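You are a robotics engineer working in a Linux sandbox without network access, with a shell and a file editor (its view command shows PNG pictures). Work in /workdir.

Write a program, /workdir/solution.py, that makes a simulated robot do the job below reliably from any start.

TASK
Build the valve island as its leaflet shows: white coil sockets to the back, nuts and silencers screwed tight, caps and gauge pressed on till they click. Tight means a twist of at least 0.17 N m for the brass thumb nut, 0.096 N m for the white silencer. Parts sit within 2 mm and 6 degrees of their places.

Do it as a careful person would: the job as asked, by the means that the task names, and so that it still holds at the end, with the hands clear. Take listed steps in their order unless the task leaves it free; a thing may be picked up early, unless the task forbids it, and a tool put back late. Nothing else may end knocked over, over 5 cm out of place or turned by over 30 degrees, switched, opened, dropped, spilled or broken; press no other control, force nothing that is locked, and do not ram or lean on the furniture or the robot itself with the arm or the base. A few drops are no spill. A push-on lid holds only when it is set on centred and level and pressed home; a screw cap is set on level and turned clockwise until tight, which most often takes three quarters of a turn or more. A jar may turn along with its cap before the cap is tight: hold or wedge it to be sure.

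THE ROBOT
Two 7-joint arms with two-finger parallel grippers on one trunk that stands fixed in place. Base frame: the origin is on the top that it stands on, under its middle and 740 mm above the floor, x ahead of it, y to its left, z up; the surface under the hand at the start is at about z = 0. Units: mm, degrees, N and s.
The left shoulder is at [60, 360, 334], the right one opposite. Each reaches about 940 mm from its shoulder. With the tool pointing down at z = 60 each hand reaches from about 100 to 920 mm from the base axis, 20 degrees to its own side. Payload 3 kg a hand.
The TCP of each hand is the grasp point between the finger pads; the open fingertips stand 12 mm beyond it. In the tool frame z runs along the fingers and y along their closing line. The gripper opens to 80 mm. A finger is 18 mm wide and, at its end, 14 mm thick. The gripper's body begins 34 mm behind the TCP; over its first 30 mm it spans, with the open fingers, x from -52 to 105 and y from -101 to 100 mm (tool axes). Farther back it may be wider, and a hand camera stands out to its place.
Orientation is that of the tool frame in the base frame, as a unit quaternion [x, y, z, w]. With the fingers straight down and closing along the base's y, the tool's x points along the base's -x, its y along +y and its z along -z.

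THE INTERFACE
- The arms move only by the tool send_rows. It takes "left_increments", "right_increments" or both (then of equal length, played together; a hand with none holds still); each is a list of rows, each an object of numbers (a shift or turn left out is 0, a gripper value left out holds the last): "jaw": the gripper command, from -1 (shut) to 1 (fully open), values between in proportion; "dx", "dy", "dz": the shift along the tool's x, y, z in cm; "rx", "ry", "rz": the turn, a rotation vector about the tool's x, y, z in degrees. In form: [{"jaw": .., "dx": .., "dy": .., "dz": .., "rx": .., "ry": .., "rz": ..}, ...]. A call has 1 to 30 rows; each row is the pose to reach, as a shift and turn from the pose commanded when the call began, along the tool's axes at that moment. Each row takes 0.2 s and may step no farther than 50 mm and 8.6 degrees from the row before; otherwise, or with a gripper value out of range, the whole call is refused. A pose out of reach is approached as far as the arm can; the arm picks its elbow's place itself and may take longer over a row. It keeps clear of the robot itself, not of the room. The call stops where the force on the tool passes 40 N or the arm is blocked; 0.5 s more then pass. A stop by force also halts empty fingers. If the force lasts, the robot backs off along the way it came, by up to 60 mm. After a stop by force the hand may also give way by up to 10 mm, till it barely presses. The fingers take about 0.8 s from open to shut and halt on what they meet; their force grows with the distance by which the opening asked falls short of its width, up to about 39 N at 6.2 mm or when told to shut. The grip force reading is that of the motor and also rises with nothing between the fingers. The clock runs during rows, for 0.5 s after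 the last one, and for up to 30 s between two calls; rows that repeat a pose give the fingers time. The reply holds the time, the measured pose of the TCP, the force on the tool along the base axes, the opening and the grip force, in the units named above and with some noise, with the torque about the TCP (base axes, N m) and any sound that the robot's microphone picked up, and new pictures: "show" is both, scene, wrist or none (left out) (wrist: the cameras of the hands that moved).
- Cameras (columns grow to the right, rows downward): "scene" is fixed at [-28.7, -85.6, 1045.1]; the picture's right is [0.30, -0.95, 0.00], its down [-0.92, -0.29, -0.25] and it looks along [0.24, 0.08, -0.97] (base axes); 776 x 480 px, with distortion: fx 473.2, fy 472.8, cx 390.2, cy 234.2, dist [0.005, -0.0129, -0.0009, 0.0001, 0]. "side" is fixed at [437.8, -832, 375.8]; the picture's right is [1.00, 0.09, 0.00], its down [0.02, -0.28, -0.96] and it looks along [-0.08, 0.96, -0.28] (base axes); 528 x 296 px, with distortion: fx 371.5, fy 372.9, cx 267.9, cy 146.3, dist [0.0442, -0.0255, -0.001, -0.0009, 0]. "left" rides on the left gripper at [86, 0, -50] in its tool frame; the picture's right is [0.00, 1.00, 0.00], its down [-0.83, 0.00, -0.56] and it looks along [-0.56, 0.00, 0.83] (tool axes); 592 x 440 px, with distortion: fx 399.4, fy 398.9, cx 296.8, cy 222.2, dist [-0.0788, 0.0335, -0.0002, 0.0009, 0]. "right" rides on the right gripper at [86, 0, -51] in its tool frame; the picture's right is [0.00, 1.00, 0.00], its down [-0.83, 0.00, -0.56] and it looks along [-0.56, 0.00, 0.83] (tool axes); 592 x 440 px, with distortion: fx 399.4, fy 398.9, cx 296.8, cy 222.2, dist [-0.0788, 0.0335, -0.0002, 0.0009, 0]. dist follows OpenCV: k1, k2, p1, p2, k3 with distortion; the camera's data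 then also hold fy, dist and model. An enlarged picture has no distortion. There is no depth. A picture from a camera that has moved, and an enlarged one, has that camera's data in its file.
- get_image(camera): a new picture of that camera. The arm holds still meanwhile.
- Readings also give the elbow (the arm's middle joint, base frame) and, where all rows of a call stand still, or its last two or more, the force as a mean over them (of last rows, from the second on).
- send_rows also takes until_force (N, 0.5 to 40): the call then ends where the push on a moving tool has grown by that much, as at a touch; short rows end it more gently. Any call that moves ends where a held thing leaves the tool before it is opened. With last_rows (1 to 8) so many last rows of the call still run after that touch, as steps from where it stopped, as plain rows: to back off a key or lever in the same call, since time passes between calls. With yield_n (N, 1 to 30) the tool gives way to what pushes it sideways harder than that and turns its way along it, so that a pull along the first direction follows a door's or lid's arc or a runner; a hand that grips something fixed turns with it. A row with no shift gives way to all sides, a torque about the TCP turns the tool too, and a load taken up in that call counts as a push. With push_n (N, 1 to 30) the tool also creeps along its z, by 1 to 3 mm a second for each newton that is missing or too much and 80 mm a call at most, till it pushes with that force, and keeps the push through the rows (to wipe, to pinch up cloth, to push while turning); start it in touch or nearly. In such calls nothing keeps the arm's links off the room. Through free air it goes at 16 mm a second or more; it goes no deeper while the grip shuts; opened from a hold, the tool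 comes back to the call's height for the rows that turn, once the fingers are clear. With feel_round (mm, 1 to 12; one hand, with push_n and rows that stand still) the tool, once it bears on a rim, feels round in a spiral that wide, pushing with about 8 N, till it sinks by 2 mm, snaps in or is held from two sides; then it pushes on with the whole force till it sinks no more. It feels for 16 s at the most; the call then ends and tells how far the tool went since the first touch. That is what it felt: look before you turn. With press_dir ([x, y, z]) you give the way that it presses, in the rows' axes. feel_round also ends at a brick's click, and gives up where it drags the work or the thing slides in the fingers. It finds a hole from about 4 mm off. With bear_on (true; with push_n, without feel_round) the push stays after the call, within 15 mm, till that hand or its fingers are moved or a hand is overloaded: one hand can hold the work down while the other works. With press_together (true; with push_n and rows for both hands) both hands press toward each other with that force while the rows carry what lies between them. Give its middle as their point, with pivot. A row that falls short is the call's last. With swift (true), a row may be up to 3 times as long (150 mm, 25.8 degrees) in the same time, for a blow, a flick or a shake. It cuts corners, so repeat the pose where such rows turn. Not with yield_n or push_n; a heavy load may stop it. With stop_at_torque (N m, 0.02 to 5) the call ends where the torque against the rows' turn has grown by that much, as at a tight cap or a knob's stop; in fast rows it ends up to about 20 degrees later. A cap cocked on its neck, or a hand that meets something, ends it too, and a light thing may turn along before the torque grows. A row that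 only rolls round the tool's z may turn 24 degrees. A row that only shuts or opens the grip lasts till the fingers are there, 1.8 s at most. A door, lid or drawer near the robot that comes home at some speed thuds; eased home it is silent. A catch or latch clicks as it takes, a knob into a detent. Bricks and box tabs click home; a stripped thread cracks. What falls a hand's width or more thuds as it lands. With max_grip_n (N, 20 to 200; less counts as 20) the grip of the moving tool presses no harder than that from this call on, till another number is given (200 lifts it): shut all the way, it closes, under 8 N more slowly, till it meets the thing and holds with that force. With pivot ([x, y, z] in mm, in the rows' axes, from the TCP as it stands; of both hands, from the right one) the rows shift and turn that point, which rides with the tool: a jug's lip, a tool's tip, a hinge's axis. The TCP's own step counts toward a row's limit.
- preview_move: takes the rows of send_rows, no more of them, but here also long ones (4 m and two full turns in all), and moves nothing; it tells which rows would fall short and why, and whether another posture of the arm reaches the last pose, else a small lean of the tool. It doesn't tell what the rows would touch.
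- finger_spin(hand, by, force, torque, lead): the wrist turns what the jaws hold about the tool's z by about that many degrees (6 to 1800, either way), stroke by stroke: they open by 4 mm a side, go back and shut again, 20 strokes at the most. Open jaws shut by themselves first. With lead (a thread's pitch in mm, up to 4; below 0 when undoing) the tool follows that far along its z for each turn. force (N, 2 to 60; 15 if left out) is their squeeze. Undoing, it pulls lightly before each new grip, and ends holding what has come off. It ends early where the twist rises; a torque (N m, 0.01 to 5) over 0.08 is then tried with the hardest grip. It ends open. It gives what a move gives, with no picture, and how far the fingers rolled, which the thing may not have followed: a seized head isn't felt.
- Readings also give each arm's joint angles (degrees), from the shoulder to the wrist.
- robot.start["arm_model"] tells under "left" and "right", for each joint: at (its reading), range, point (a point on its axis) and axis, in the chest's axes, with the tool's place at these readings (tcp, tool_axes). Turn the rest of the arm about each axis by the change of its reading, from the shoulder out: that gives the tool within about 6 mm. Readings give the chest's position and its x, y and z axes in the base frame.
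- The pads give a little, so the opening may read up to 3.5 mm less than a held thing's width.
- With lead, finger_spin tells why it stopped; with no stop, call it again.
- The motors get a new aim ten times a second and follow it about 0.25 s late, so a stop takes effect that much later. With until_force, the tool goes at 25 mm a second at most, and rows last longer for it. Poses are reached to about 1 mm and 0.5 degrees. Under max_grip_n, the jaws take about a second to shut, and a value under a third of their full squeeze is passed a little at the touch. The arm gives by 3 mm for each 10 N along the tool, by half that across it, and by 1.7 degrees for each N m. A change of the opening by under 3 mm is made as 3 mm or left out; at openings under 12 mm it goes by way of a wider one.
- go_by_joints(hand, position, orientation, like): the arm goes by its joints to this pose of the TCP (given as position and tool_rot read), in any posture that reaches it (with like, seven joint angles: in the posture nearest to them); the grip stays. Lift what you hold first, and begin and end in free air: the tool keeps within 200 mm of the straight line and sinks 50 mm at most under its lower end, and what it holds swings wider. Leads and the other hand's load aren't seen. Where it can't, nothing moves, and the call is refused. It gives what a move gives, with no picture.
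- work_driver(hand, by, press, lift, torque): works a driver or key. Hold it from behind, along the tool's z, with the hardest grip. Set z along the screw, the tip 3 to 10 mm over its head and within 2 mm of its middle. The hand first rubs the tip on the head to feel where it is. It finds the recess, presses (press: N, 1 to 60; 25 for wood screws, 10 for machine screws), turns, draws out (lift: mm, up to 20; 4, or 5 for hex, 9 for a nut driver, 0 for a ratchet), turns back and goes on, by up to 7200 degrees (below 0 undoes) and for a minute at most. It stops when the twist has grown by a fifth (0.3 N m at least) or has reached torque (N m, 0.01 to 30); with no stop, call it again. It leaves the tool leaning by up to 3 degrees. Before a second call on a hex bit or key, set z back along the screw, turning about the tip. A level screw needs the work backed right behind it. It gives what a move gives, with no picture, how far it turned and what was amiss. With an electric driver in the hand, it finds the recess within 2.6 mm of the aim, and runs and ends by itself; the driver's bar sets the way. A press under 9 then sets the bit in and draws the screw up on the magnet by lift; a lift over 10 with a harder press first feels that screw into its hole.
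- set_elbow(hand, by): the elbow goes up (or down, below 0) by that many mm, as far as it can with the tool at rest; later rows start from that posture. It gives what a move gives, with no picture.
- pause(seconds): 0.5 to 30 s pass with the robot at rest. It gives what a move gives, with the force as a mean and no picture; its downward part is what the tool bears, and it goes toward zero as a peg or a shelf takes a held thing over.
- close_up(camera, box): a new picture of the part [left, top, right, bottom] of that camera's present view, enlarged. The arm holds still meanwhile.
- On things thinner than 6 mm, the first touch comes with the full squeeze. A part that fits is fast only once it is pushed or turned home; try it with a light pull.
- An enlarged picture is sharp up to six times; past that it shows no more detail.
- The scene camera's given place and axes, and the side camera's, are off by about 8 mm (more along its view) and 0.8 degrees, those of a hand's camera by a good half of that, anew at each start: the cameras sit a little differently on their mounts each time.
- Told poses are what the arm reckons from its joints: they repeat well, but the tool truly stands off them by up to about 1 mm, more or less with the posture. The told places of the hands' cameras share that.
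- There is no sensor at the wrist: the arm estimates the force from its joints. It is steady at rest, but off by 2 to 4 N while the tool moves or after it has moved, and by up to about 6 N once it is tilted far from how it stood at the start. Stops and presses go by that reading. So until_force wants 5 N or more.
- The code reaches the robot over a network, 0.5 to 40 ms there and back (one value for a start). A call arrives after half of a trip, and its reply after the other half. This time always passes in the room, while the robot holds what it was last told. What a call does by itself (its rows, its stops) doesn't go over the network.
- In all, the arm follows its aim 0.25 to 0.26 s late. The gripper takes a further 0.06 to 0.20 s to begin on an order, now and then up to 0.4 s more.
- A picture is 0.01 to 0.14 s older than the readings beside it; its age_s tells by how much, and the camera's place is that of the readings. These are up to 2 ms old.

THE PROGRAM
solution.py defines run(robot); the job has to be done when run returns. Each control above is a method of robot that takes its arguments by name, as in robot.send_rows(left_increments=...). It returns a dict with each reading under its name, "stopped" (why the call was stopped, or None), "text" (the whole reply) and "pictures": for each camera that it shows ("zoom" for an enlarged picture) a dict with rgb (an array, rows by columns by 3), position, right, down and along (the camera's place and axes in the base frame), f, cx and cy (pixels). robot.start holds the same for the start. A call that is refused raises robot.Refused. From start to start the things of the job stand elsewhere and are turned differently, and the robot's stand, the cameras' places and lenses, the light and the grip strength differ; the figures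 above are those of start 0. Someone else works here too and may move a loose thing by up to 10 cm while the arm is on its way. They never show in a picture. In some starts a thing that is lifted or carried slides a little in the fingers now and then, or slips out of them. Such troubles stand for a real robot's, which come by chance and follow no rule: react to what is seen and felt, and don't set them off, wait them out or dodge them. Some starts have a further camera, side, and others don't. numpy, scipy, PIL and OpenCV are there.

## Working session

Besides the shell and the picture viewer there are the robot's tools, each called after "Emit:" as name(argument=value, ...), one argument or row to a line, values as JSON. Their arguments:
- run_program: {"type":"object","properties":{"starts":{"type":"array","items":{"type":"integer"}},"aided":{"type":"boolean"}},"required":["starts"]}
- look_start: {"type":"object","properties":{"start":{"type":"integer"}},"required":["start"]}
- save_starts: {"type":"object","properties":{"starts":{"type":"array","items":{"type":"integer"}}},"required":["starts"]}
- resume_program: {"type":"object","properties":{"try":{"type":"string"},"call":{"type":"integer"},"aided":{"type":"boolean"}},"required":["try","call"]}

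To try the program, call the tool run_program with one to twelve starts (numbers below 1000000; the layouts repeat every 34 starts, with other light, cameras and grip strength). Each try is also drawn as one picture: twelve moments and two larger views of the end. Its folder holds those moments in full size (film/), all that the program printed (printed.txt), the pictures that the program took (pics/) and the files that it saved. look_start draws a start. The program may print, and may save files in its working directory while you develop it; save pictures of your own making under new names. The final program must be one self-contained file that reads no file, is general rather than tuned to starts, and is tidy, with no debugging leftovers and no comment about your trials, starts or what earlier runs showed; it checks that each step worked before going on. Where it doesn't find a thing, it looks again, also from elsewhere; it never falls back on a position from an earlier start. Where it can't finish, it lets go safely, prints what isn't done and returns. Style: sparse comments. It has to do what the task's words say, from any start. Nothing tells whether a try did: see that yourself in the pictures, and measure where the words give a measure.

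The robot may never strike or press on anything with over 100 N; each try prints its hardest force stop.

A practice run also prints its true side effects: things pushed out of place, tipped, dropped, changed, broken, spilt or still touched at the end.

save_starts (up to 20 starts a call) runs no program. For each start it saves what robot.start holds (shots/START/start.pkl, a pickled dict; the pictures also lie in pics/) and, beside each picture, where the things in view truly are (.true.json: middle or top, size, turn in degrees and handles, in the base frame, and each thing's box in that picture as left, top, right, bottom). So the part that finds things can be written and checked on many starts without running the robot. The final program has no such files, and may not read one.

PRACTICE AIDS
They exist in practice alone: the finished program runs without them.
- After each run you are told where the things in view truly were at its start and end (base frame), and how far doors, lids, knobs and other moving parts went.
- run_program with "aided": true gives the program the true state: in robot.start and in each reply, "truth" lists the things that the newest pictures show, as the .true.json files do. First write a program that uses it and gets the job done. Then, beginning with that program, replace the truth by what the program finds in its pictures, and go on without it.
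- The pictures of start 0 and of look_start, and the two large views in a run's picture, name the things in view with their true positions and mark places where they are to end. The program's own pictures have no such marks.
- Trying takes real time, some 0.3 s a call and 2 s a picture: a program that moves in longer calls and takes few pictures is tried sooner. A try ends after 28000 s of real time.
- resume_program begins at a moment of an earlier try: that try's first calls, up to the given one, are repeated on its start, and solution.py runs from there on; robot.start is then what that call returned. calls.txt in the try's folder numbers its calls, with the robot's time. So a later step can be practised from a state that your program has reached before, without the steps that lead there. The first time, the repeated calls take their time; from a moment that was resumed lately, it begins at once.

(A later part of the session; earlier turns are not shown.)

Emit:
run_program(
  starts=[35,36,38,40,51,61,34,37,41,43,46,50],
)

```text
start 35: the program ran to its end; ended at 1953 s after 1010 calls; force stops 0; side effects: none; picture: runs/010_start35/film.png
truly, at the start (base frame, mm): orange seal plate middle [356.0, 367.0, 17.0], turned -105.0 degrees; orange seal plate middle [343.0, 317.0, 17.0], turned -105.0 degrees; orange seal plate middle [330.0, 267.0, 17.0], turned -105.0 degrees; orange seal plate middle [316.0, 216.0, 17.0], turned -105.0 degrees; blue valve middle [90.0, 176.0, 35.0], turned 2.0 degrees; red valve middle [581.0, 301.0, 35.0], turned 44.0 degrees; green valve middle [133.0, 64.0, 35.0], turned 137.0 degrees; black blanking block middle [231.0, 402.0, 16.0], turned 105.0 degrees; clamp bar middle [404.0, 274.0, 18.0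], turned -105.0 degrees; solenoid coil middle [180.0, -58.0, 14.0], turned -57.0 degrees; solenoid coil middle [291.0, -215.0, 14.0], turned -118.0 degrees; solenoid coil middle [287.0, -398.0, 14.0], turned 135.0 degrees; brass thumb nut middle [428.0, 48.0, 8.0], turned -78.0 degrees; brass thumb nut middle [132.0, -114.0, 8.0], turned -59.0 degrees; yellow coil cap middle [409.0, -55.0, 7.0], turned -116.0 degrees; yellow coil cap middle [283.0, -172.0, 7.0], turned -104.0 degrees
truly, at the end (base frame, mm): orange seal plate middle [293.0, -21.0, 30.0], turned -90.0 degrees; orange seal plate middle [293.0, 13.0, 31.0], turned -90.0 degrees; orange seal plate middle [293.0, 47.0, 31.0], turned -90.0 degrees; orange seal plate middle [293.0, 81.0, 31.0], turned -89.0 degrees; blue valve middle [293.0, 82.0, 68.0], turned -90.0 degrees; red valve middle [293.0, 47.0, 68.0], turned -90.0 degrees; green valve middle [293.0, -21.0, 67.0], turned -89.0 degrees; black blanking block middle [293.0, 13.0, 49.0], turned 89.0 degrees; clamp bar middle [278.0, 31.0, 69.0], turned -90.0 degrees; solenoid coil middle [311.0, -21.0, 79.0], turned -89.0 degrees; solenoid coil middle [311.0, 82.0, 79.0], turned -90.0 degrees; solenoid coil middle [310.0, 47.0, 79.0], turned -90.0 degrees; brass thumb nut middle [278.0, 118.0, 80.0], turned 3.0 degrees; brass thumb nut middle [278.0, -58.0, 80.0], turned -80.0 degrees; yellow coil cap middle [306.0, 47.0, 100.0], turned -148.0 degrees; yellow coil cap middle [306.0, -21.0, 100.0], turned 142.0 degrees
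block: the hand met something at the block
block: the arm cannot go down there
nut: the nut is not where it was
silencer: the silencer slipped out of the fingers
silencer: the arm cannot go down there
wall 2594 cpu 183

start 36: the program ran to its end; ended at 2058 s after 1149 calls; force stops 0; side effects: none; picture: runs/010_start36/film.png
truly, at the start (base frame, mm): orange seal plate middle [399.0, 500.0, 17.0], turned -91.0 degrees; orange seal plate middle [398.0, 448.0, 17.0], turned -91.0 degrees; orange seal plate middle [397.0, 396.0, 17.0], turned -91.0 degrees; orange seal plate middle [396.0, 344.0, 17.0], turned -91.0 degrees; blue valve middle [193.0, 602.0, 35.0], turned 100.0 degrees; red valve middle [204.0, 526.0, 35.0], turned -51.0 degrees; green valve middle [462.0, 254.0, 35.0], turned -90.0 degrees; black blanking block middle [267.0, 309.0, 16.0], turned -175.0 degrees; clamp bar middle [468.0, 421.0, 18.0], turned -91.0 degrees; solenoid coil middle [172.0, -61.0, 14.0], turned -100.0 degrees; solenoid coil middle [276.0, -172.0, 14.0], turned -126.0 degrees; solenoid coil middle [161.0, -171.0, 14.0], turned -144.0 degrees; brass thumb nut middle [375.0, 123.0, 8.0], turned -58.0 degrees; brass thumb nut middle [120.0, -94.0, 8.0], turned 51.0 degrees; yellow coil cap middle [141.0, 95.0, 7.0], turned -114.0 degrees; yellow coil cap middle [325.0, -111.0, 7.0], turned 2.0 degrees
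truly, at the end (base frame, mm): orange seal plate middle [293.0, 147.0, 31.0], turned 90.0 degrees; orange seal plate middle [293.0, 113.0, 31.0], turned -90.0 degrees; orange seal plate middle [293.0, 79.0, 30.0], turned -90.0 degrees; orange seal plate middle [293.0, 181.0, 31.0], turned -89.0 degrees; blue valve middle [293.0, 181.0, 68.0], turned -89.0 degrees; red valve middle [293.0, 147.0, 68.0], turned -89.0 degrees; green valve middle [293.0, 79.0, 67.0], turned -90.0 degrees; black blanking block middle [293.0, 113.0, 49.0], turned -89.0 degrees; clamp bar middle [278.0, 129.0, 69.0], turned -90.0 degrees; solenoid coil middle [310.0, 78.0, 79.0], turned -89.0 degrees; solenoid coil middle [311.0, 181.0, 79.0], turned -90.0 degrees; solenoid coil middle [310.0, 147.0, 79.0], turned -90.0 degrees; brass thumb nut middle [278.0, 42.0, 80.0], turned -97.0 degrees; brass thumb nut middle [278.0, 218.0, 80.0], turned -83.0 degrees; yellow coil cap middle [306.0, 181.0, 100.0], turned -142.0 degrees; yellow coil cap middle [306.0, 147.0, 100.0], turned -28.0 degrees
seal: no way to set the seal down
seal: no way to set the seal down
silencer: the robot declines all ways for the arm
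silencer: the robot declines all ways for the arm
wall 2825 cpu 211

start 38: the program ran to its end; ended at 1317 s after 763 calls; force stops 0; side effects: none; picture: runs/010_start38/film.png
truly, at the start (base frame, mm): orange seal plate middle [257.0, 763.0, 17.0], turned -83.0 degrees; orange seal plate middle [263.0, 711.0, 17.0], turned -83.0 degrees; orange seal plate middle [269.0, 660.0, 17.0], turned -83.0 degrees; orange seal plate middle [275.0, 608.0, 17.0], turned -83.0 degrees; blue valve middle [92.0, 603.0, 35.0], turned -162.0 degrees; red valve middle [413.0, 592.0, 35.0], turned 141.0 degrees; green valve middle [236.0, 503.0, 35.0], turned 170.0 degrees; black blanking block middle [362.0, 438.0, 16.0], turned -72.0 degrees; clamp bar middle [335.0, 694.0, 18.0], turned -83.0 degrees; solenoid coil middle [277.0, 217.0, 14.0], turned -103.0 degrees; solenoid coil middle [303.0, 167.0, 14.0], turned -97.0 degrees; solenoid coil middle [330.0, 109.0, 14.0], turned -50.0 degrees; brass thumb nut middle [435.0, 296.0, 8.0], turned 49.0 degrees; brass thumb nut middle [193.0, 217.0, 8.0], turned 107.0 degrees; yellow coil cap middle [366.0, 384.0, 7.0], turned 89.0 degrees; yellow coil cap middle [375.0, 158.0, 7.0], turned 92.0 degrees
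truly, at the end (base frame, mm): orange seal plate middle [293.0, 481.0, 31.0], turned -90.0 degrees; orange seal plate middle [293.0, 447.0, 31.0], turned -90.0 degrees; orange seal plate middle [293.0, 413.0, 31.0], turned -91.0 degrees; orange seal plate middle [293.0, 379.0, 31.0], turned -89.0 degrees; blue valve middle [293.0, 481.0, 68.0], turned -90.0 degrees; red valve middle [293.0, 447.0, 68.0], turned -90.0 degrees; green valve middle [293.0, 379.0, 68.0], turned -90.0 degrees; black blanking block middle [293.0, 413.0, 49.0], turned -90.0 degrees; clamp bar middle [335.0, 694.0, 18.0], turned -83.0 degrees; solenoid coil middle [311.0, 379.0, 79.0], turned -89.0 degrees; solenoid coil middle [311.0, 447.0, 79.0], turned -91.0 degrees; solenoid coil middle [311.0, 481.0, 79.0], turned -90.0 degrees; brass thumb nut middle [435.0, 296.0, 8.0], turned 49.0 degrees; brass thumb nut middle [193.0, 217.0, 8.0], turned 107.0 degrees; yellow coil cap middle [306.0, 379.0, 100.0], turned 105.0 degrees; yellow coil cap middle [306.0, 481.0, 100.0], turned -118.0 degrees
red valve: the arm cannot go down there
red valve: the arm cannot go down there
green valve: the arm cannot go down there
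The hands cannot get at the bar.
FAILED bar
wall 1776 cpu 204

start 40: the program ran to its end; ended at 1815 s after 1000 calls; force stops 0; side effects: none; picture: runs/010_start40/film.png
truly, at the start (base frame, mm): orange seal plate middle [286.0, 373.0, 17.0], turned -96.0 degrees; orange seal plate middle [281.0, 321.0, 17.0], turned -96.0 degrees; orange seal plate middle [276.0, 269.0, 17.0], turned -96.0 degrees; orange seal plate middle [270.0, 217.0, 17.0], turned -96.0 degrees; blue valve middle [185.0, 105.0, 35.0], turned -174.0 degrees; red valve middle [424.0, 425.0, 35.0], turned -75.0 degrees; green valve middle [471.0, 186.0, 35.0], turned -41.0 degrees; black blanking block middle [426.0, 99.0, 16.0], turned -28.0 degrees; clamp bar middle [348.0, 288.0, 18.0], turned -96.0 degrees; solenoid coil middle [272.0, -145.0, 14.0], turned -78.0 degrees; solenoid coil middle [294.0, -202.0, 14.0], turned 176.0 degrees; solenoid coil middle [209.0, -167.0, 14.0], turned -78.0 degrees; brass thumb nut middle [394.0, -12.0, 8.0], turned 70.0 degrees; brass thumb nut middle [178.0, -112.0, 8.0], turned -177.0 degrees; yellow coil cap middle [441.0, 20.0, 7.0], turned -131.0 degrees; yellow coil cap middle [334.0, -169.0, 7.0], turned 59.0 degrees
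truly, at the end (base frame, mm): orange seal plate middle [293.0, -21.0, 30.0], turned 90.0 degrees; orange seal plate middle [293.0, 13.0, 31.0], turned -90.0 degrees; orange seal plate middle [293.0, 47.0, 31.0], turned -90.0 degrees; orange seal plate middle [293.0, 81.0, 31.0], turned 89.0 degrees; blue valve middle [293.0, 81.0, 68.0], turned -90.0 degrees; red valve middle [293.0, 47.0, 68.0], turned -90.0 degrees; green valve middle [293.0, -21.0, 67.0], turned -89.0 degrees; black blanking block middle [293.0, 13.0, 49.0], turned -90.0 degrees; clamp bar middle [278.0, 30.0, 69.0], turned -90.0 degrees; solenoid coil middle [311.0, 47.0, 79.0], turned -89.0 degrees; solenoid coil middle [311.0, 82.0, 79.0], turned -91.0 degrees; solenoid coil middle [310.0, -21.0, 79.0], turned -90.0 degrees; brass thumb nut middle [278.0, 118.0, 80.0], turned -1.0 degrees; brass thumb nut middle [278.0, -58.0, 80.0], turned -116.0 degrees; yellow coil cap middle [306.0, 81.0, 100.0], turned -11.0 degrees; yellow coil cap middle [306.0, 47.0, 100.0], turned 16.0 degrees
seal: the hand met something at the seal
coil: the coil slipped out of the fingers
coil: there is no free way for the arm
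cap: the robot declines all ways for the arm
wall 2500 cpu 168

start 51: the program ran to its end; ended at 1601 s after 825 calls; force stops 0; side effects: none; picture: runs/010_start51/film.png
truly, at the start (base frame, mm): orange seal plate middle [326.0, 533.0, 17.0], turned -75.0 degrees; orange seal plate middle [340.0, 483.0, 17.0], turned -75.0 degrees; orange seal plate middle [354.0, 433.0, 17.0], turned -75.0 degrees; orange seal plate middle [368.0, 383.0, 17.0], turned -75.0 degrees; blue valve middle [224.0, 285.0, 35.0], turned -163.0 degrees; red valve middle [404.0, 147.0, 35.0], turned 161.0 degrees; green valve middle [242.0, 524.0, 35.0], turned 31.0 degrees; black blanking block middle [193.0, 205.0, 16.0], turned -66.0 degrees; clamp bar middle [415.0, 477.0, 18.0], turned -75.0 degrees; solenoid coil middle [212.0, 22.0, 14.0], turned -81.0 degrees; solenoid coil middle [304.0, -142.0, 14.0], turned -108.0 degrees; solenoid coil middle [157.0, -206.0, 14.0], turned -110.0 degrees; brass thumb nut middle [355.0, 76.0, 8.0], turned 46.0 degrees; brass thumb nut middle [356.0, -73.0, 8.0], turned 56.0 degrees; yellow coil cap middle [347.0, 158.0, 7.0], turned 51.0 degrees; yellow coil cap middle [305.0, -64.0, 7.0], turned 89.0 degrees
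truly, at the end (base frame, mm): orange seal plate middle [293.0, 79.0, 30.0], turned -90.0 degrees; orange seal plate middle [293.0, 147.0, 31.0], turned -91.0 degrees; orange seal plate middle [293.0, 113.0, 31.0], turned -90.0 degrees; orange seal plate middle [293.0, 181.0, 31.0], turned -89.0 degrees; blue valve middle [293.0, 182.0, 68.0], turned -90.0 degrees; red valve middle [293.0, 147.0, 68.0], turned -89.0 degrees; green valve middle [292.0, 79.0, 67.0], turned -90.0 degrees; black blanking block middle [293.0, 113.0, 49.0], turned -90.0 degrees; clamp bar middle [277.0, 130.0, 69.0], turned -90.0 degrees; solenoid coil middle [310.0, 80.0, 79.0], turned -86.0 degrees; solenoid coil middle [311.0, 181.0, 79.0], turned -88.0 degrees; solenoid coil middle [311.0, 147.0, 79.0], turned -91.0 degrees; brass thumb nut middle [278.0, 42.0, 80.0], turned 167.0 degrees; brass thumb nut middle [278.0, 218.0, 80.0], turned 142.0 degrees; yellow coil cap middle [347.0, 158.0, 7.0], turned 51.0 degrees; yellow coil cap middle [306.0, 182.0, 100.0], turned 75.0 degrees
bar: the bar slipped out of the fingers
nut: the nut slipped out of the fingers
The hands cannot get at the cap.
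FAILED cap
silencer: the silencer was not gripped
silencer: the silencer is not where it was
The hands cannot get at the silencer.
FAILED silencer
wall 2407 cpu 183

start 61: the program ran to its end; ended at 1493 s after 953 calls; force stops 0; side effects: none; picture: runs/010_start61/film.png
truly, at the start (base frame, mm): orange seal plate middle [354.0, 418.0, 17.0], turned -86.0 degrees; orange seal plate middle [357.0, 366.0, 17.0], turned -86.0 degrees; orange seal plate middle [361.0, 315.0, 17.0], turned -86.0 degrees; orange seal plate middle [364.0, 263.0, 17.0], turned -86.0 degrees; blue valve middle [277.0, 230.0, 35.0], turned -11.0 degrees; red valve middle [204.0, 396.0, 35.0], turned 38.0 degrees; green valve middle [88.0, 210.0, 35.0], turned -174.0 degrees; black blanking block middle [419.0, 109.0, 16.0], turned 13.0 degrees; clamp bar middle [429.0, 345.0, 18.0], turned -86.0 degrees; solenoid coil middle [388.0, -20.0, 14.0], turned -19.0 degrees; solenoid coil middle [339.0, -160.0, 14.0], turned -119.0 degrees; solenoid coil middle [433.0, -298.0, 14.0], turned 91.0 degrees; brass thumb nut middle [469.0, 18.0, 8.0], turned -34.0 degrees; brass thumb nut middle [250.0, -163.0, 8.0], turned 103.0 degrees; yellow coil cap middle [381.0, -97.0, 7.0], turned -15.0 degrees; yellow coil cap middle [290.0, -259.0, 7.0], turned 127.0 degrees
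truly, at the end (base frame, mm): orange seal plate middle [293.0, 13.0, 31.0], turned 90.0 degrees; orange seal plate middle [293.0, 47.0, 31.0], turned 90.0 degrees; orange seal plate middle [293.0, 81.0, 31.0], turned 91.0 degrees; orange seal plate middle [293.0, -21.0, 30.0], turned -90.0 degrees; blue valve middle [293.0, 81.0, 67.0], turned -90.0 degrees; red valve middle [293.0, 47.0, 67.0], turned -90.0 degrees; green valve middle [293.0, -21.0, 67.0], turned -90.0 degrees; black blanking block middle [293.0, 13.0, 49.0], turned 90.0 degrees; clamp bar middle [278.0, 30.0, 69.0], turned 90.0 degrees; solenoid coil middle [310.0, 81.0, 79.0], turned -90.0 degrees; solenoid coil middle [310.0, 47.0, 79.0], turned -90.0 degrees; solenoid coil middle [311.0, -21.0, 79.0], turned -89.0 degrees; brass thumb nut middle [278.0, 118.0, 80.0], turned 3.0 degrees; brass thumb nut middle [278.0, -58.0, 80.0], turned 75.0 degrees; yellow coil cap middle [306.0, 81.0, 100.0], turned -28.0 degrees; yellow coil cap middle [306.0, 47.0, 100.0], turned 161.0 degrees
coil: the coil slipped out of the fingers
The hands cannot get at the silencer.
FAILED silencer
wall 2324 cpu 156

start 34: the program ran to its end; ended at 2090 s after 1445 calls; force stops 0; side effects: none; picture: runs/010_start34/film.png
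truly, at the start (base frame, mm): orange seal plate middle [358.0, 360.0, 17.0], turned -89.0 degrees; orange seal plate middle [359.0, 308.0, 17.0], turned -89.0 degrees; orange seal plate middle [359.0, 256.0, 17.0], turned -89.0 degrees; orange seal plate middle [360.0, 204.0, 17.0], turned -89.0 degrees; blue valve middle [426.0, 49.0, 35.0], turned -60.0 degrees; red valve middle [191.0, 319.0, 35.0], turned 173.0 degrees; green valve middle [162.0, 233.0, 35.0], turned 72.0 degrees; black blanking block middle [507.0, 326.0, 16.0], turned -5.0 degrees; clamp bar middle [429.0, 283.0, 18.0], turned -89.0 degrees; solenoid coil middle [156.0, -100.0, 14.0], turned -110.0 degrees; solenoid coil middle [354.0, -178.0, 14.0], turned -125.0 degrees; solenoid coil middle [189.0, -304.0, 14.0], turned -111.0 degrees; brass thumb nut middle [140.0, -215.0, 8.0], turned -133.0 degrees; brass thumb nut middle [240.0, -207.0, 8.0], turned 43.0 degrees; yellow coil cap middle [203.0, -59.0, 7.0], turned 40.0 degrees; yellow coil cap middle [288.0, -224.0, 7.0], turned 79.0 degrees
truly, at the end (base frame, mm): orange seal plate middle [293.0, -21.0, 30.0], turned -90.0 degrees; orange seal plate middle [293.0, 13.0, 31.0], turned -90.0 degrees; orange seal plate middle [293.0, 47.0, 31.0], turned -89.0 degrees; orange seal plate middle [293.0, 81.0, 31.0], turned -90.0 degrees; blue valve middle [293.0, 81.0, 68.0], turned -89.0 degrees; red valve middle [293.0, 47.0, 68.0], turned -89.0 degrees; green valve middle [293.0, -21.0, 67.0], turned -90.0 degrees; black blanking block middle [293.0, 13.0, 49.0], turned -90.0 degrees; clamp bar middle [278.0, 30.0, 69.0], turned -90.0 degrees; solenoid coil middle [311.0, 47.0, 79.0], turned -91.0 degrees; solenoid coil middle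 [311.0, 81.0, 79.0], turned -91.0 degrees; solenoid coil middle [310.0, -21.0, 79.0], turned -90.0 degrees; brass thumb nut middle [278.0, -58.0, 80.0], turned 145.0 degrees; brass thumb nut middle [278.0, 118.0, 80.0], turned 135.0 degrees; yellow coil cap middle [306.0, 47.0, 100.0], turned -50.0 degrees; yellow coil cap middle [306.0, 81.0, 100.0], turned 93.0 degrees
nut: the arm cannot go down there
nut: the arm cannot go down there
nut: the arm cannot go down there
nut: the arm cannot go down there
nut: the arm cannot go down there
nut: the arm cannot go down there
nut: the arm cannot go down there
nut: the arm cannot go down there
nut: the hand met something at the nut
nut: the arm cannot go down there
nut: the arm cannot go down there
nut: the arm cannot go down there
wall 2809 cpu 218

start 37: the program ran to its end; ended at 1824 s after 1104 calls; force stops 0; side effects: none; picture: runs/010_start37/film.png
truly, at the start (base frame, mm): orange seal plate middle [280.0, 388.0, 17.0], turned -53.0 degrees; orange seal plate middle [311.0, 347.0, 17.0], turned -53.0 degrees; orange seal plate middle [343.0, 305.0, 17.0], turned -53.0 degrees; orange seal plate middle [374.0, 264.0, 17.0], turned -53.0 degrees; blue valve middle [353.0, 66.0, 35.0], turned -16.0 degrees; red valve middle [406.0, -28.0, 35.0], turned -39.0 degrees; green valve middle [151.0, 284.0, 35.0], turned 179.0 degrees; black blanking block middle [168.0, 153.0, 16.0], turned 55.0 degrees; clamp bar middle [383.0, 368.0, 18.0], turned -53.0 degrees; solenoid coil middle [332.0, -175.0, 14.0], turned -95.0 degrees; solenoid coil middle [190.0, -264.0, 14.0], turned -99.0 degrees; solenoid coil middle [256.0, -237.0, 14.0], turned 55.0 degrees; brass thumb nut middle [108.0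, 2.0, 8.0], turned 125.0 degrees; brass thumb nut middle [534.0, -254.0, 8.0], turned -129.0 degrees; yellow coil cap middle [344.0, -5.0, 7.0], turned -100.0 degrees; yellow coil cap middle [473.0, -201.0, 7.0], turned 114.0 degrees
truly, at the end (base frame, mm): orange seal plate middle [293.0, -21.0, 30.0], turned -90.0 degrees; orange seal plate middle [293.0, 13.0, 31.0], turned -90.0 degrees; orange seal plate middle [293.0, 47.0, 31.0], turned 90.0 degrees; orange seal plate middle [293.0, 81.0, 31.0], turned -90.0 degrees; blue valve middle [293.0, 81.0, 68.0], turned -90.0 degrees; red valve middle [293.0, 47.0, 68.0], turned -90.0 degrees; green valve middle [293.0, -21.0, 67.0], turned -90.0 degrees; black blanking block middle [293.0, 13.0, 49.0], turned -90.0 degrees; clamp bar middle [278.0, 30.0, 69.0], turned -90.0 degrees; solenoid coil middle [310.0, 82.0, 79.0], turned -91.0 degrees; solenoid coil middle [311.0, 46.0, 79.0], turned -92.0 degrees; solenoid coil middle [310.0, -21.0, 79.0], turned -90.0 degrees; brass thumb nut middle [278.0, -58.0, 80.0], turned 14.0 degrees; brass thumb nut middle [278.0, 118.0, 81.0], turned -35.0 degrees; yellow coil cap middle [344.0, -5.0, 7.0], turned -100.0 degrees; yellow coil cap middle [306.0, 81.0, 100.0], turned -140.0 degrees
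green valve: no way to set the green valve down
nut: the nut slipped out of the fingers
coil: the coil slipped out of the fingers
The hands cannot get at the cap.
FAILED cap
wall 2454 cpu 190

start 41: the program ran to its end; ended at 1819 s after 915 calls; force stops 0; side effects: none; picture: runs/010_start41/film.png
truly, at the start (base frame, mm): orange seal plate middle [323.0, 235.0, 17.0], turned -68.0 degrees; orange seal plate middle [343.0, 186.0, 17.0], turned -68.0 degrees; orange seal plate middle [363.0, 138.0, 17.0], turned -68.0 degrees; orange seal plate middle [382.0, 90.0, 17.0], turned -68.0 degrees; blue valve middle [118.0, -59.0, 35.0], turned 19.0 degrees; red valve middle [178.0, 159.0, 35.0], turned -41.0 degrees; green valve middle [123.0, 251.0, 35.0], turned -34.0 degrees; black blanking block middle [128.0, 83.0, 16.0], turned 100.0 degrees; clamp bar middle [418.0, 189.0, 18.0], turned -68.0 degrees; solenoid coil middle [174.0, -279.0, 14.0], turned -64.0 degrees; solenoid coil middle [285.0, -335.0, 14.0], turned -123.0 degrees; solenoid coil middle [481.0, -508.0, 14.0], turned 131.0 degrees; brass thumb nut middle [244.0, -264.0, 8.0], turned -1.0 degrees; brass thumb nut middle [239.0, -411.0, 8.0], turned 92.0 degrees; yellow coil cap middle [381.0, -111.0, 7.0], turned -114.0 degrees; yellow coil cap middle [333.0, -436.0, 7.0], turned -70.0 degrees
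truly, at the end (base frame, mm): orange seal plate middle [293.0, -121.0, 30.0], turned -90.0 degrees; orange seal plate middle [293.0, -87.0, 31.0], turned -90.0 degrees; orange seal plate middle [293.0, -53.0, 31.0], turned -91.0 degrees; orange seal plate middle [293.0, -20.0, 31.0], turned -90.0 degrees; blue valve middle [293.0, -19.0, 68.0], turned -91.0 degrees; red valve middle [293.0, -53.0, 68.0], turned -91.0 degrees; green valve middle [293.0, -121.0, 67.0], turned -89.0 degrees; black blanking block middle [293.0, -87.0, 49.0], turned 90.0 degrees; clamp bar middle [279.0, -70.0, 69.0], turned -90.0 degrees; solenoid coil middle [174.0, -279.0, 14.0], turned -64.0 degrees; solenoid coil middle [311.0, -53.0, 79.0], turned -91.0 degrees; solenoid coil middle [310.0, -20.0, 79.0], turned -90.0 degrees; brass thumb nut middle [278.0, 18.0, 80.0], turned 70.0 degrees; brass thumb nut middle [278.0, -158.0, 80.0], turned -8.0 degrees; yellow coil cap middle [306.0, -19.0, 100.0], turned -113.0 degrees; yellow coil cap middle [306.0, -53.0, 100.0], turned -156.0 degrees
nut: the nut slipped out of the fingers
coil: the arm cannot go down there
coil: the arm cannot go down there
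coil: the arm cannot go down there
coil: the arm cannot go down there
The hands cannot get at the coil.
FAILED coil
cap: the cap was not gripped
cap: the cap is not where it was
wall 2503 cpu 199

start 43: the program ran to its end; ended at 2666 s after 1343 calls; force stops 3, the hardest at 40 N; side effects: none; picture: runs/010_start43/film.png
truly, at the start (base frame, mm): orange seal plate middle [371.0, 344.0, 17.0], turned -103.0 degrees; orange seal plate middle [359.0, 293.0, 17.0], turned -103.0 degrees; orange seal plate middle [347.0, 242.0, 17.0], turned -103.0 degrees; orange seal plate middle [335.0, 192.0, 17.0], turned -103.0 degrees; blue valve middle [186.0, 131.0, 35.0], turned 179.0 degrees; red valve middle [194.0, 210.0, 35.0], turned 7.0 degrees; green valve middle [84.0, -6.0, 35.0], turned 176.0 degrees; black blanking block middle [64.0, 192.0, 16.0], turned -15.0 degrees; clamp bar middle [421.0, 252.0, 18.0], turned -103.0 degrees; solenoid coil middle [420.0, -11.0, 14.0], turned -48.0 degrees; solenoid coil middle [330.0, -238.0, 14.0], turned -112.0 degrees; solenoid coil middle [297.0, -381.0, 14.0], turned -110.0 degrees; brass thumb nut middle [409.0, -101.0, 8.0], turned -174.0 degrees; brass thumb nut middle [185.0, -183.0, 8.0], turned -16.0 degrees; yellow coil cap middle [150.0, -11.0, 7.0], turned -97.0 degrees; yellow coil cap middle [250.0, -309.0, 7.0], turned 108.0 degrees
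truly, at the end (base frame, mm): orange seal plate middle [293.0, -121.0, 30.0], turned 90.0 degrees; orange seal plate middle [293.0, -87.0, 31.0], turned -91.0 degrees; orange seal plate middle [293.0, -53.0, 30.0], turned -90.0 degrees; orange seal plate middle [293.0, -19.0, 30.0], turned -90.0 degrees; blue valve middle [293.0, -19.0, 67.0], turned -90.0 degrees; red valve middle [293.0, -53.0, 67.0], turned -90.0 degrees; green valve middle [293.0, -120.0, 67.0], turned -90.0 degrees; black blanking block middle [293.0, -87.0, 49.0], turned 90.0 degrees; clamp bar middle [278.0, -69.0, 69.0], turned 90.0 degrees; solenoid coil middle [311.0, -54.0, 79.0], turned -90.0 degrees; solenoid coil middle [330.0, -238.0, 14.0], turned -112.0 degrees; solenoid coil middle [310.0, -19.0, 79.0], turned -91.0 degrees; brass thumb nut middle [278.0, -158.0, 80.0], turned -62.0 degrees; brass thumb nut middle [278.0, 18.0, 80.0], turned -69.0 degrees; yellow coil cap middle [306.0, -19.0, 100.0], turned -37.0 degrees; yellow coil cap middle [306.0, -53.0, 100.0], turned -103.0 degrees
block: the robot declines all ways for the arm
block: the arm cannot go down there
block: there is no free way for the arm
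block: there is no free way for the arm
block: the block is not where it was
block: the robot declines all ways for the arm
blue valve: the blue valve slipped out of the fingers
coil: the silencer did not stay in its place
The hands cannot get at the coil.
FAILED coil
silencer: the silencer is not where it was
No silencer was found.
FAILED silencer
gauge: the arm was stopped on its way
wall 3891 cpu 492

start 46: the program ran to its end; ended at 1490 s after 1831 calls; force stops 1, the hardest at 40 N; side effects: none; picture: runs/010_start46/film.png
truly, at the start (base frame, mm): orange seal plate middle [289.0, 427.0, 17.0], turned -94.0 degrees; orange seal plate middle [285.0, 375.0, 17.0], turned -94.0 degrees; orange seal plate middle [281.0, 324.0, 17.0], turned -94.0 degrees; orange seal plate middle [277.0, 272.0, 17.0], turned -94.0 degrees; blue valve middle [474.0, 399.0, 35.0], turned -176.0 degrees; red valve middle [380.0, 133.0, 35.0], turned -11.0 degrees; green valve middle [-35.0, 213.0, 35.0], turned -6.0 degrees; black blanking block middle [108.0, 178.0, 16.0], turned -7.0 degrees; clamp bar middle [353.0, 344.0, 18.0], turned -94.0 degrees; solenoid coil middle [225.0, -115.0, 14.0], turned -69.0 degrees; solenoid coil middle [140.0, -93.0, 14.0], turned -136.0 degrees; solenoid coil middle [415.0, -238.0, 14.0], turned -44.0 degrees; brass thumb nut middle [138.0, 82.0, 8.0], turned -141.0 degrees; brass thumb nut middle [64.0, -78.0, 8.0], turned 85.0 degrees; yellow coil cap middle [310.0, 86.0, 7.0], turned 95.0 degrees; yellow coil cap middle [113.0, -165.0, 7.0], turned 88.0 degrees
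truly, at the end (base frame, mm): orange seal plate middle [243.0, 97.0, 31.0], turned 91.0 degrees; orange seal plate middle [243.0, 29.0, 31.0], turned -90.0 degrees; orange seal plate middle [243.0, 63.0, 31.0], turned 90.0 degrees; orange seal plate middle [243.0, 132.0, 31.0], turned -90.0 degrees; blue valve middle [243.0, 131.0, 68.0], turned -89.0 degrees; red valve middle [243.0, 97.0, 68.0], turned -90.0 degrees; green valve middle [-35.0, 213.0, 35.0], turned -6.0 degrees; black blanking block middle [243.0, 63.0, 49.0], turned 90.0 degrees; clamp bar middle [353.0, 345.0, 18.0], turned -88.0 degrees; solenoid coil middle [261.0, 98.0, 79.0], turned -89.0 degrees; solenoid coil middle [140.0, -93.0, 14.0], turned -136.0 degrees; solenoid coil middle [261.0, 132.0, 79.0], turned -89.0 degrees; brass thumb nut middle [138.0, 82.0, 8.0], turned -141.0 degrees; brass thumb nut middle [64.0, -78.0, 8.0], turned 85.0 degrees; yellow coil cap middle [310.0, 86.0, 7.0], turned 95.0 degrees; yellow coil cap middle [256.0, 97.0, 100.0], turned -62.0 degrees
green valve: there is no free way for the arm
green valve: there is no free way for the arm
green valve: the arm was stopped on its way
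green valve: the arm was stopped on its way
green valve: the arm was stopped on its way
green valve: the robot declines all ways for the arm
green valve: the arm was stopped on its way
green valve: there is no free way for the arm
green valve: there is no free way for the arm
green valve: the green valve is not where it was
Looking for the green valve: no place to look from
No green valve was found.
FAILED green valve
silencer: the hand met something at the silencer
silencer: the hand met something at the silencer
silencer: the hand met something at the silencer
silencer: the hand met something at the silencer
silencer: the hand met something at the silencer
silencer: the hand met something at the silencer
silencer: the hand met something at the silencer
silencer: the hand met something at the silencer
silencer: the hand met something at the silencer
silencer: the hand met something at the silencer
silencer: the hand met something at the silencer
silencer: the hand met something at the silencer
silencer: the hand met something at the silencer
FAILED silencer
wall 2477 cpu 335

start 50: the program ran to its end; ended at 1578 s after 895 calls; force stops 0; side effects: none; picture: runs/010_start50/film.png
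truly, at the start (base frame, mm): orange seal plate middle [332.0, 482.0, 17.0], turned -93.0 degrees; orange seal plate middle [329.0, 430.0, 17.0], turned -93.0 degrees; orange seal plate middle [327.0, 378.0, 17.0], turned -93.0 degrees; orange seal plate middle [324.0, 326.0, 17.0], turned -93.0 degrees; blue valve middle [199.0, 523.0, 35.0], turned -55.0 degrees; red valve middle [358.0, 113.0, 35.0], turned 26.0 degrees; green valve middle [442.0, 253.0, 35.0], turned -74.0 degrees; black blanking block middle [136.0, 137.0, 16.0], turned -153.0 degrees; clamp bar middle [398.0, 400.0, 18.0], turned -93.0 degrees; solenoid coil middle [157.0, -42.0, 14.0], turned -107.0 degrees; solenoid coil middle [315.0, -46.0, 14.0], turned -116.0 degrees; solenoid coil middle [295.0, -136.0, 14.0], turned -78.0 degrees; brass thumb nut middle [202.0, 215.0, 8.0], turned -70.0 degrees; brass thumb nut middle [179.0, -158.0, 8.0], turned 63.0 degrees; yellow coil cap middle [124.0, 6.0, 7.0], turned 15.0 degrees; yellow coil cap middle [357.0, -172.0, 7.0], turned 97.0 degrees
truly, at the end (base frame, mm): orange seal plate middle [293.0, 113.0, 31.0], turned -90.0 degrees; orange seal plate middle [293.0, 79.0, 31.0], turned 90.0 degrees; orange seal plate middle [293.0, 147.0, 31.0], turned 90.0 degrees; orange seal plate middle [293.0, 181.0, 31.0], turned -89.0 degrees; blue valve middle [293.0, 181.0, 68.0], turned -90.0 degrees; red valve middle [290.0, 136.0, 74.0], turned -83.0 degrees; green valve middle [293.0, 79.0, 68.0], turned -89.0 degrees; black blanking block middle [293.0, 113.0, 49.0], turned 92.0 degrees; clamp bar middle [398.0, 400.0, 18.0], turned -93.0 degrees; solenoid coil middle [157.0, -42.0, 14.0], turned -107.0 degrees; solenoid coil middle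 [311.0, 181.0, 79.0], turned -89.0 degrees; solenoid coil middle [311.0, 80.0, 79.0], turned -90.0 degrees; brass thumb nut middle [202.0, 215.0, 8.0], turned -70.0 degrees; brass thumb nut middle [179.0, -158.0, 8.0], turned 63.0 degrees; yellow coil cap middle [306.0, 79.0, 100.0], turned 43.0 degrees; yellow coil cap middle [306.0, 182.0, 100.0], turned 88.0 degrees
block: the block slipped out of the fingers
red valve: the red valve did not stay in its place
No red valve was found.
FAILED red valve
gauge: the gauge is not where it was
gauge: the gauge is not where it was
wall 2343 cpu 227
```

```bash
cd /workdir; ls runs/010_start35 runs/010_start35/film; cat dev/d.sh; grep -n "STEP nut" runs/010_start35/dbg.txt
```

```text
runs/010_start35:
calls.pkl
calls.txt
dbg.txt
film
film.png
pics
printed.txt
solution.py
states.pkl

runs/010_start35/film:
00_0s.png
01_50s.png
02_97s.png
03_178s.png
04_276s.png
05_422s.png
06_626s.png
07_880s.png
08_1107s.png
09_1365s.png
10_1639s.png
11_1953s.png
#!/bin/bash
# d.sh run from to : dbg lines between call numbers
grep -v "head pan" /workdir/runs/$1/dbg.txt | awk -v a=${2:-0} -v b=${3:-99999} '$1>=a && $1<=b' | sed -e 's/  */ /g' -e 's/\[ /[/g' | cut -c1-${W:-150}
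85:316 STEP nut t 489.5
106:380 STEP nut t 724.6
121:421 STEP nut t 958.7
```

View /workdir/runs/010_start35/film.png

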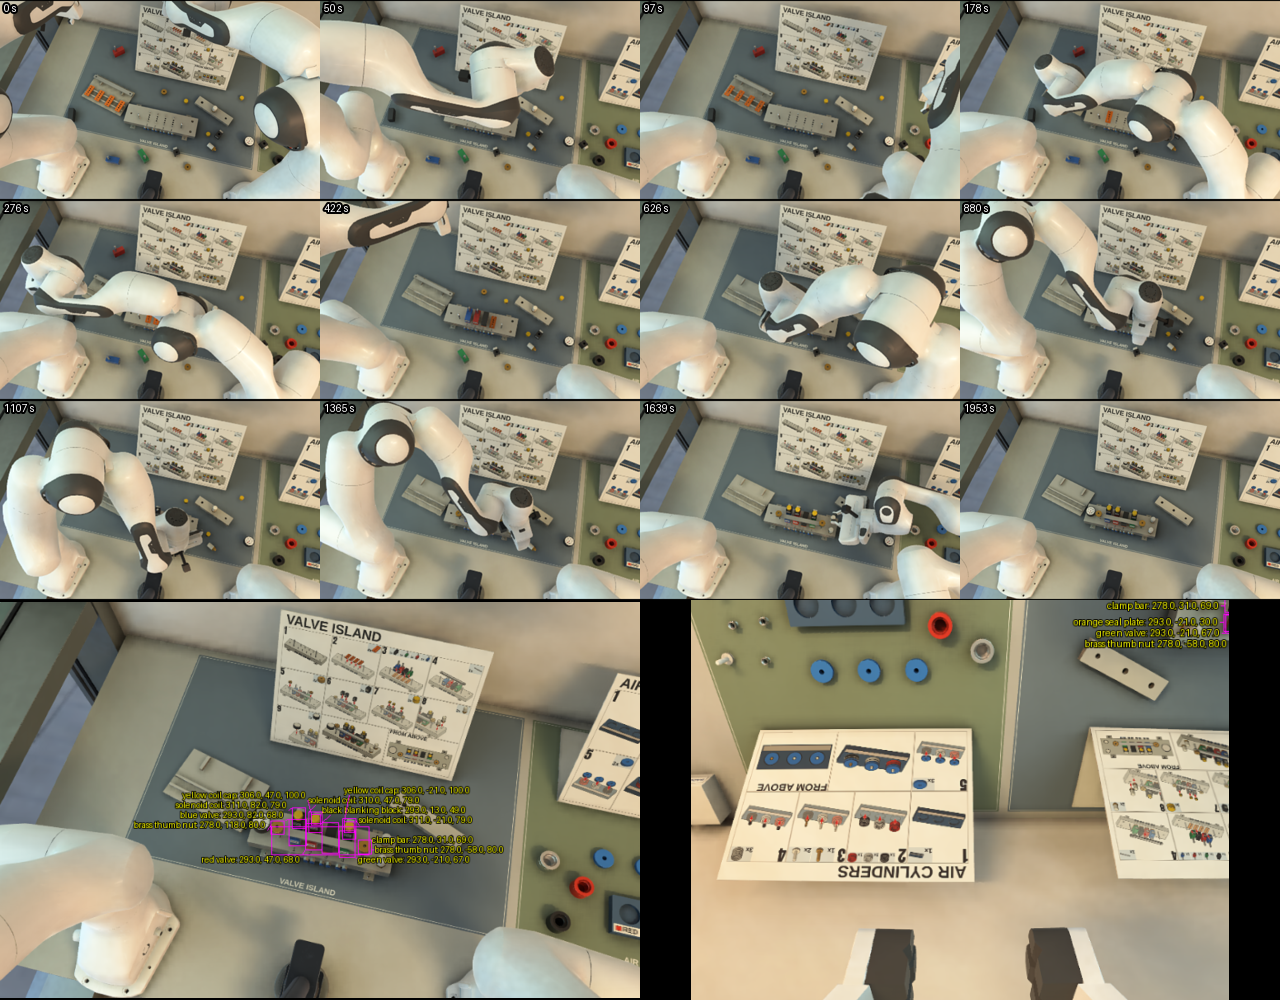

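```bash
cd /workdir; W=170 dev/d.sh 010_start35 316 | grep -v "drift\|confirm" | awk '{k=$2" "$3; if ($2=="#" && $3=="finger_spin" && $0 !~ /twist/ && last==k) {n++; next} if (n) {print "   ..." n " more"; n=0} last=k; print}'
```

```text
316 verify [-0.23 -0.17 1.1 0.33 0.29 -0.08] 0.96
316 STEP nut t 489.5
319 plan right at [428. 49. 8.] tilt 0 slant 0 0 w 24.5 38.5 lift 0.0 0.0 cost 3.54 to manifold 
325 TROUBLE the nut is not where it was
326 search nut [428.14 48.77 7.75]
329 inspect [428. 49. 15.] 0.72
329 found [476. -38. 8.] 0 0.72
332 plan right at [476. -38. 8.] tilt 0 slant 0 0 w 24.5 38.5 lift 0.0 0.0 cost 3.38 to manifold 
346 in_hand [-0.39 -0.07 2.83 -0.35 0.17 -0.21] 0.64 op [22.8, 23.2]
349 stop 6.2
349 peck 6.2
350 # finger_spin [-87.66 -15.05 65.15] op 36.2 540.0 5 
   ...2 more
361 stop 2.85
365 stop 19.51
369 # finger_spin [-87.96 -14.85 61.97] op 36.2 417.0 3 
376 stop 18.23
380 verify [-0.18 -0.03 1.19 -1.77 1.08 -0. ] 0.78
380 STEP nut t 724.6
383 plan left at [132. -114. 8.] tilt 0 slant 0 0 w 24.5 38.5 lift 0.0 0.0 cost 4.45 to manifold 
401 in_hand [-0.08 -0.04 0.11 -0.03 0.43 -0.02] 0.72 op [23.2, 38.0]
406 stop 6.23
406 peck 6.23
407 # finger_spin [87.33 -14.53 64.44] op 36.2 540.0 4 
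   ...3 more
415 # finger_spin [88.43 -14.76 59.81] op 36.2 12.0 2 the twist at the wrist rose to the torque asked for 
417 # finger_spin [86.84 -13.86 59.71] op 36.2 2.0 2 the twist at the wrist rose to the torque asked for 
421 verify [0.15 0.25 0. 1.64 -0.85 0. ] 0.8
421 STEP nut t 958.7
421 plan right at [278. 118. 81.] tilt 0 slant 0 0 w 24.5 38.5 lift 0.0 0.0 cost 1.84 to manifold INPLACE
432 # finger_spin [-88.24 -15.04 59.53] op 37.2 228.0 3 the twist at the wrist rose to the torque asked for 
434 # finger_spin [-88.24 -14.84 59.33] op 38.5 22.0 2 the twist at the wrist rose to the torque asked for 
438 verify [0.02 -0.06 0. 0.4 0.04 0. ] 0.65
438 STEP coil t 1014.0
451 plan left at [291. -215. 14.] tilt 0 slant 0 0 w 33 47 lift 0.0 0.0 cost 5.42 to manifold 
465 in_hand [-0.33 0.1 0.53 -0.07 0.35 -0.45] 0.58 op [32.5, 38.5]
467 peck -0.43
470 verify [0.07 -0.22 0. -0.38 -0.24 -0.45] 0.56
470 STEP coil t 1052.4
481 plan left at [287. -397. 14.] tilt 0 slant 10 10 w 33 42 lift 0.0 1.0 cost 15.46 to manifold 
499 in_hand [-1.6 0.06 1.91 0.21 0.46 -0.39] 0.58 op [32.5, 38.5]
501 peck 0.37
504 verify [-0.12 -0.19 0. 0.11 0.17 0.73] 0.57
504 STEP coil t 1093.7
504 plan left at [180. -58. 14.] tilt 0 slant 10 10 w 22 36 lift 0.0 0.0 cost 9.6 to manifold 
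517 in_hand [-0.48 0.03 -0.1 -0. 0.14 0. ] 0.59 op [22.0, 38.5]
519 peck 0.05
522 verify [-0.04 -0.16 0. -1.51 -0.09 0.59] 0.61
522 STEP cap t 1125.6
522 plan right at [479. -289. 7.] tilt 0 slant 0 0 w 18 32 lift 0.0 0.0 cost 3.23 to manifold 
539 in_hand [0. 0. 0. 0. -0. 0.] 0.27 op [36.0, 17.2]
543 stop 5.66
543 peck 1.66
544 > send_rows {'heard': 'snap'}
544 # send_rows 22 [-51.31 12.89 77.81] op 17.2 snap
547 verify [-0.06 0.18 0.01 0.27 0.56 0. ] 0.83
547 STEP cap t 1166.0
547 plan left at [409. -55. 7.] tilt 0 slant 0 0 w 18 32 lift 0.0 0.0 cost 3.9 to manifold 
563 in_hand [-0.14 0.04 -0.04 -0.03 0.18 -0. ] 0.55 op [17.2, 32.2]
566 stop 5.58
566 peck 1.58
567 > send_rows {'heard': 'snap'}
567 # send_rows 22 [-17.03 13.49 77.04] op 17.2 snap
570 verify [-0.04 -0.03 0.47 -0.12 0.03 -0. ] 0.85
570 STEP cap t 1202.9
570 plan left at [284. -171. 7.] tilt 0 slant 0 0 w 18 32 lift 0.0 0.0 cost 3.13 to manifold 
583 in_hand [0.12 0.02 0.04 -0. -0.09 -0. ] 0.39 op [17.0, 32.2]
586 stop 11.28
586 peck 7.28
587 > send_rows {'heard': 'snap'}
587 # send_rows 22 [50.77 13.79 77.14] op 16.8 snap
590 verify [0. 0.17 0. 0.37 0.34 0. ] 0.78
590 STEP silencer t 1236.7
590 plan left at [392. -178. 27.] tilt 0 slant 0 0 w 18 32 lift 0.0 0.0 cost 6.48 to manifold 
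604 in_hand [0.34 -0.12 -0.06 0.09 0.81 -0.03] 0.67 op [16.8, 32.2]
607 stop 2.24
607 peck 2.24
608 # finger_spin [126.93 -22.09 36.52] op 27.8 60.0 1 
   ...16 more
642 # finger_spin [128.2 -22.14 34.69] op 28.0 42.0 2 the twist at the wrist rose to the torque asked for 
644 # finger_spin [127.4 -22.64 34.69] op 28.0 2.0 2 the twist at the wrist rose to the torque asked for 
648 verify [0.16 -0. 0.4 0.18 -0.56 0. ] 0.77
648 STEP silencer t 1437.2
658 plan left at [233. -195. 9.] tilt 90 slant 10 10 w 18 32 lift 2.0 0.0 cost 14.42 to (array([440., -340., 0.]), 90, 90) 
668 > go_by_joints {'stopped': 'stopped (left hand): the held thing left the tool; the commanded pose ', 'heard': 'thud', 'stopped (left hand)': 'the held thing left the 
668 TROUBLE the arm was stopped on its way
668 TROUBLE the silencer slipped out of the fingers
668 search silencer [440.44 -339.45 144.97]
671 inspect [440. -339. 15.] None
676 changes
684 inspect [275. -426. 9.] 0.68
684 found [276. -425. 9.] 90 0.68
695 plan right at [276. -425. 9.] tilt 90 slant 20 20 w 18 32 lift 5.0 0.0 cost 28.79 to (array([440., -340., 0.]), 90, 90) 
701 TROUBLE go_by_joints was refused: it found no way there; nothing moved
704 TROUBLE the arm cannot go down there
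715 plan right at [276. -425. 9.] tilt 90 slant 20 20 w 18 32 lift 1.0 0.0 cost 31.14 to (array([440., -340., 0.]), 90, 90) 
727 > send_rows {'right hand out of reach, approached as far as the arm can': "row 6 (row 6: the arm would meet the robot's body; short by 13.0 mm an"}
730 TROUBLE go_by_joints was refused: it found no way there; nothing moved
730 declined right [452. -379. 102.] [41. 5. -47. 158. -62. 14. 55.] [138.]
732 TROUBLE go_by_joints was refused: it found no way there; nothing moved
732 declined right [449. -365. 74.] [47. 15. -52. 157. -65. 2. 60.] [141.]
734 TROUBLE go_by_joints was refused: it found no way there; nothing moved
734 declined right [464. -356. 84.] [52. 17. -57. 155. -72. -3. 68.] [148.]
737 TROUBLE go_by_joints was refused: it found no way there; nothing moved
748 plan right at [440. -340. 9.] tilt 90 slant 20 70 w 18 32 lift 3.0 0.0 cost 22.44 to manifold 
762 in_hand [2.32 -0.08 -1.92 0.11 1.07 0.27] 0.6 op [79.5, 16.8]
765 stop 2.58
765 peck 2.08
766 > send_rows {'stopped': 'stopped in row 3 (right hand): it sank and bears again, or is held fro', 'the right tool went since the first touch': '[0.0, 0.0, 0.0]', 'sto
766 # send_rows [134.31 26.06 28.5 ] op 16.8 stopped in row 3 (right hand): it sank and bears again, or i 
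776 in_hand [-0.23 -0.19 -0.33 0. 0.21 0.01] 0.6 op [79.5, 16.8]
779 stop 3.8
782 stop 3.8
785 stop 3.7
788 stop 7.9
791 stop 4.1
791 peck 3.6
792 > send_rows {'stopped': 'stopped in row 3 (right hand): it sank and bears again, or is held fro', 'the right tool went since the first touch': '[0.0, 0.1, -0.1]', 'st
792 # send_rows [135.31 22.45 29.56] op 17.0 stopped in row 3 (right hand): it sank and bears again, or i 
802 in_hand [-2.17 -0. 1.12 0.5 -1.82 1.02] 0.52 op [79.5, 16.8]
805 stop 5.99
808 stop 2.18
808 peck 1.68
811 verify [0.09 -0.14 0. -0.47 -0.38 0. ] 0.67
812 plan left at [316. -98. 44.] tilt 0 slant 0 0 w 18 32 lift 0.0 0.0 cost 1.48 to manifold INPLACE
822 # finger_spin [128.01 23.59 31.61] op 28.0 60.0 1 
   ...16 more
856 # finger_spin [127.83 23.28 29.63] op 28.0 42.0 2 the twist at the wrist rose to the torque asked for 
858 # finger_spin [128.32 23.78 29.02] op 28.0 2.0 2 the twist at the wrist rose to the torque asked for 
862 verify [0.15 -0.31 0.65 -1.01 -0.96 0. ] 0.71
862 STEP gauge t 1882.4
982 plan left at [284. -332. 18.] tilt 0 slant 20 20 w 40 54 lift 0.0 0.0 cost 14.79 to manifold 
997 in_hand [-1.91 -0.07 2.1 -0.11 3.57 0.04] 0.66 op [38.5, 32.0]
1000 stop 13.82
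1003 stop 5.61
1003 peck 1.61
1004 > send_rows {'heard': 'snap'}
1004 # send_rows 22 [-129.93 2.54 22.11] op 38.5 snap
1007 verify [-0.12 -0.07 0.89 0.2 -0.14 0. ] 0.85
```

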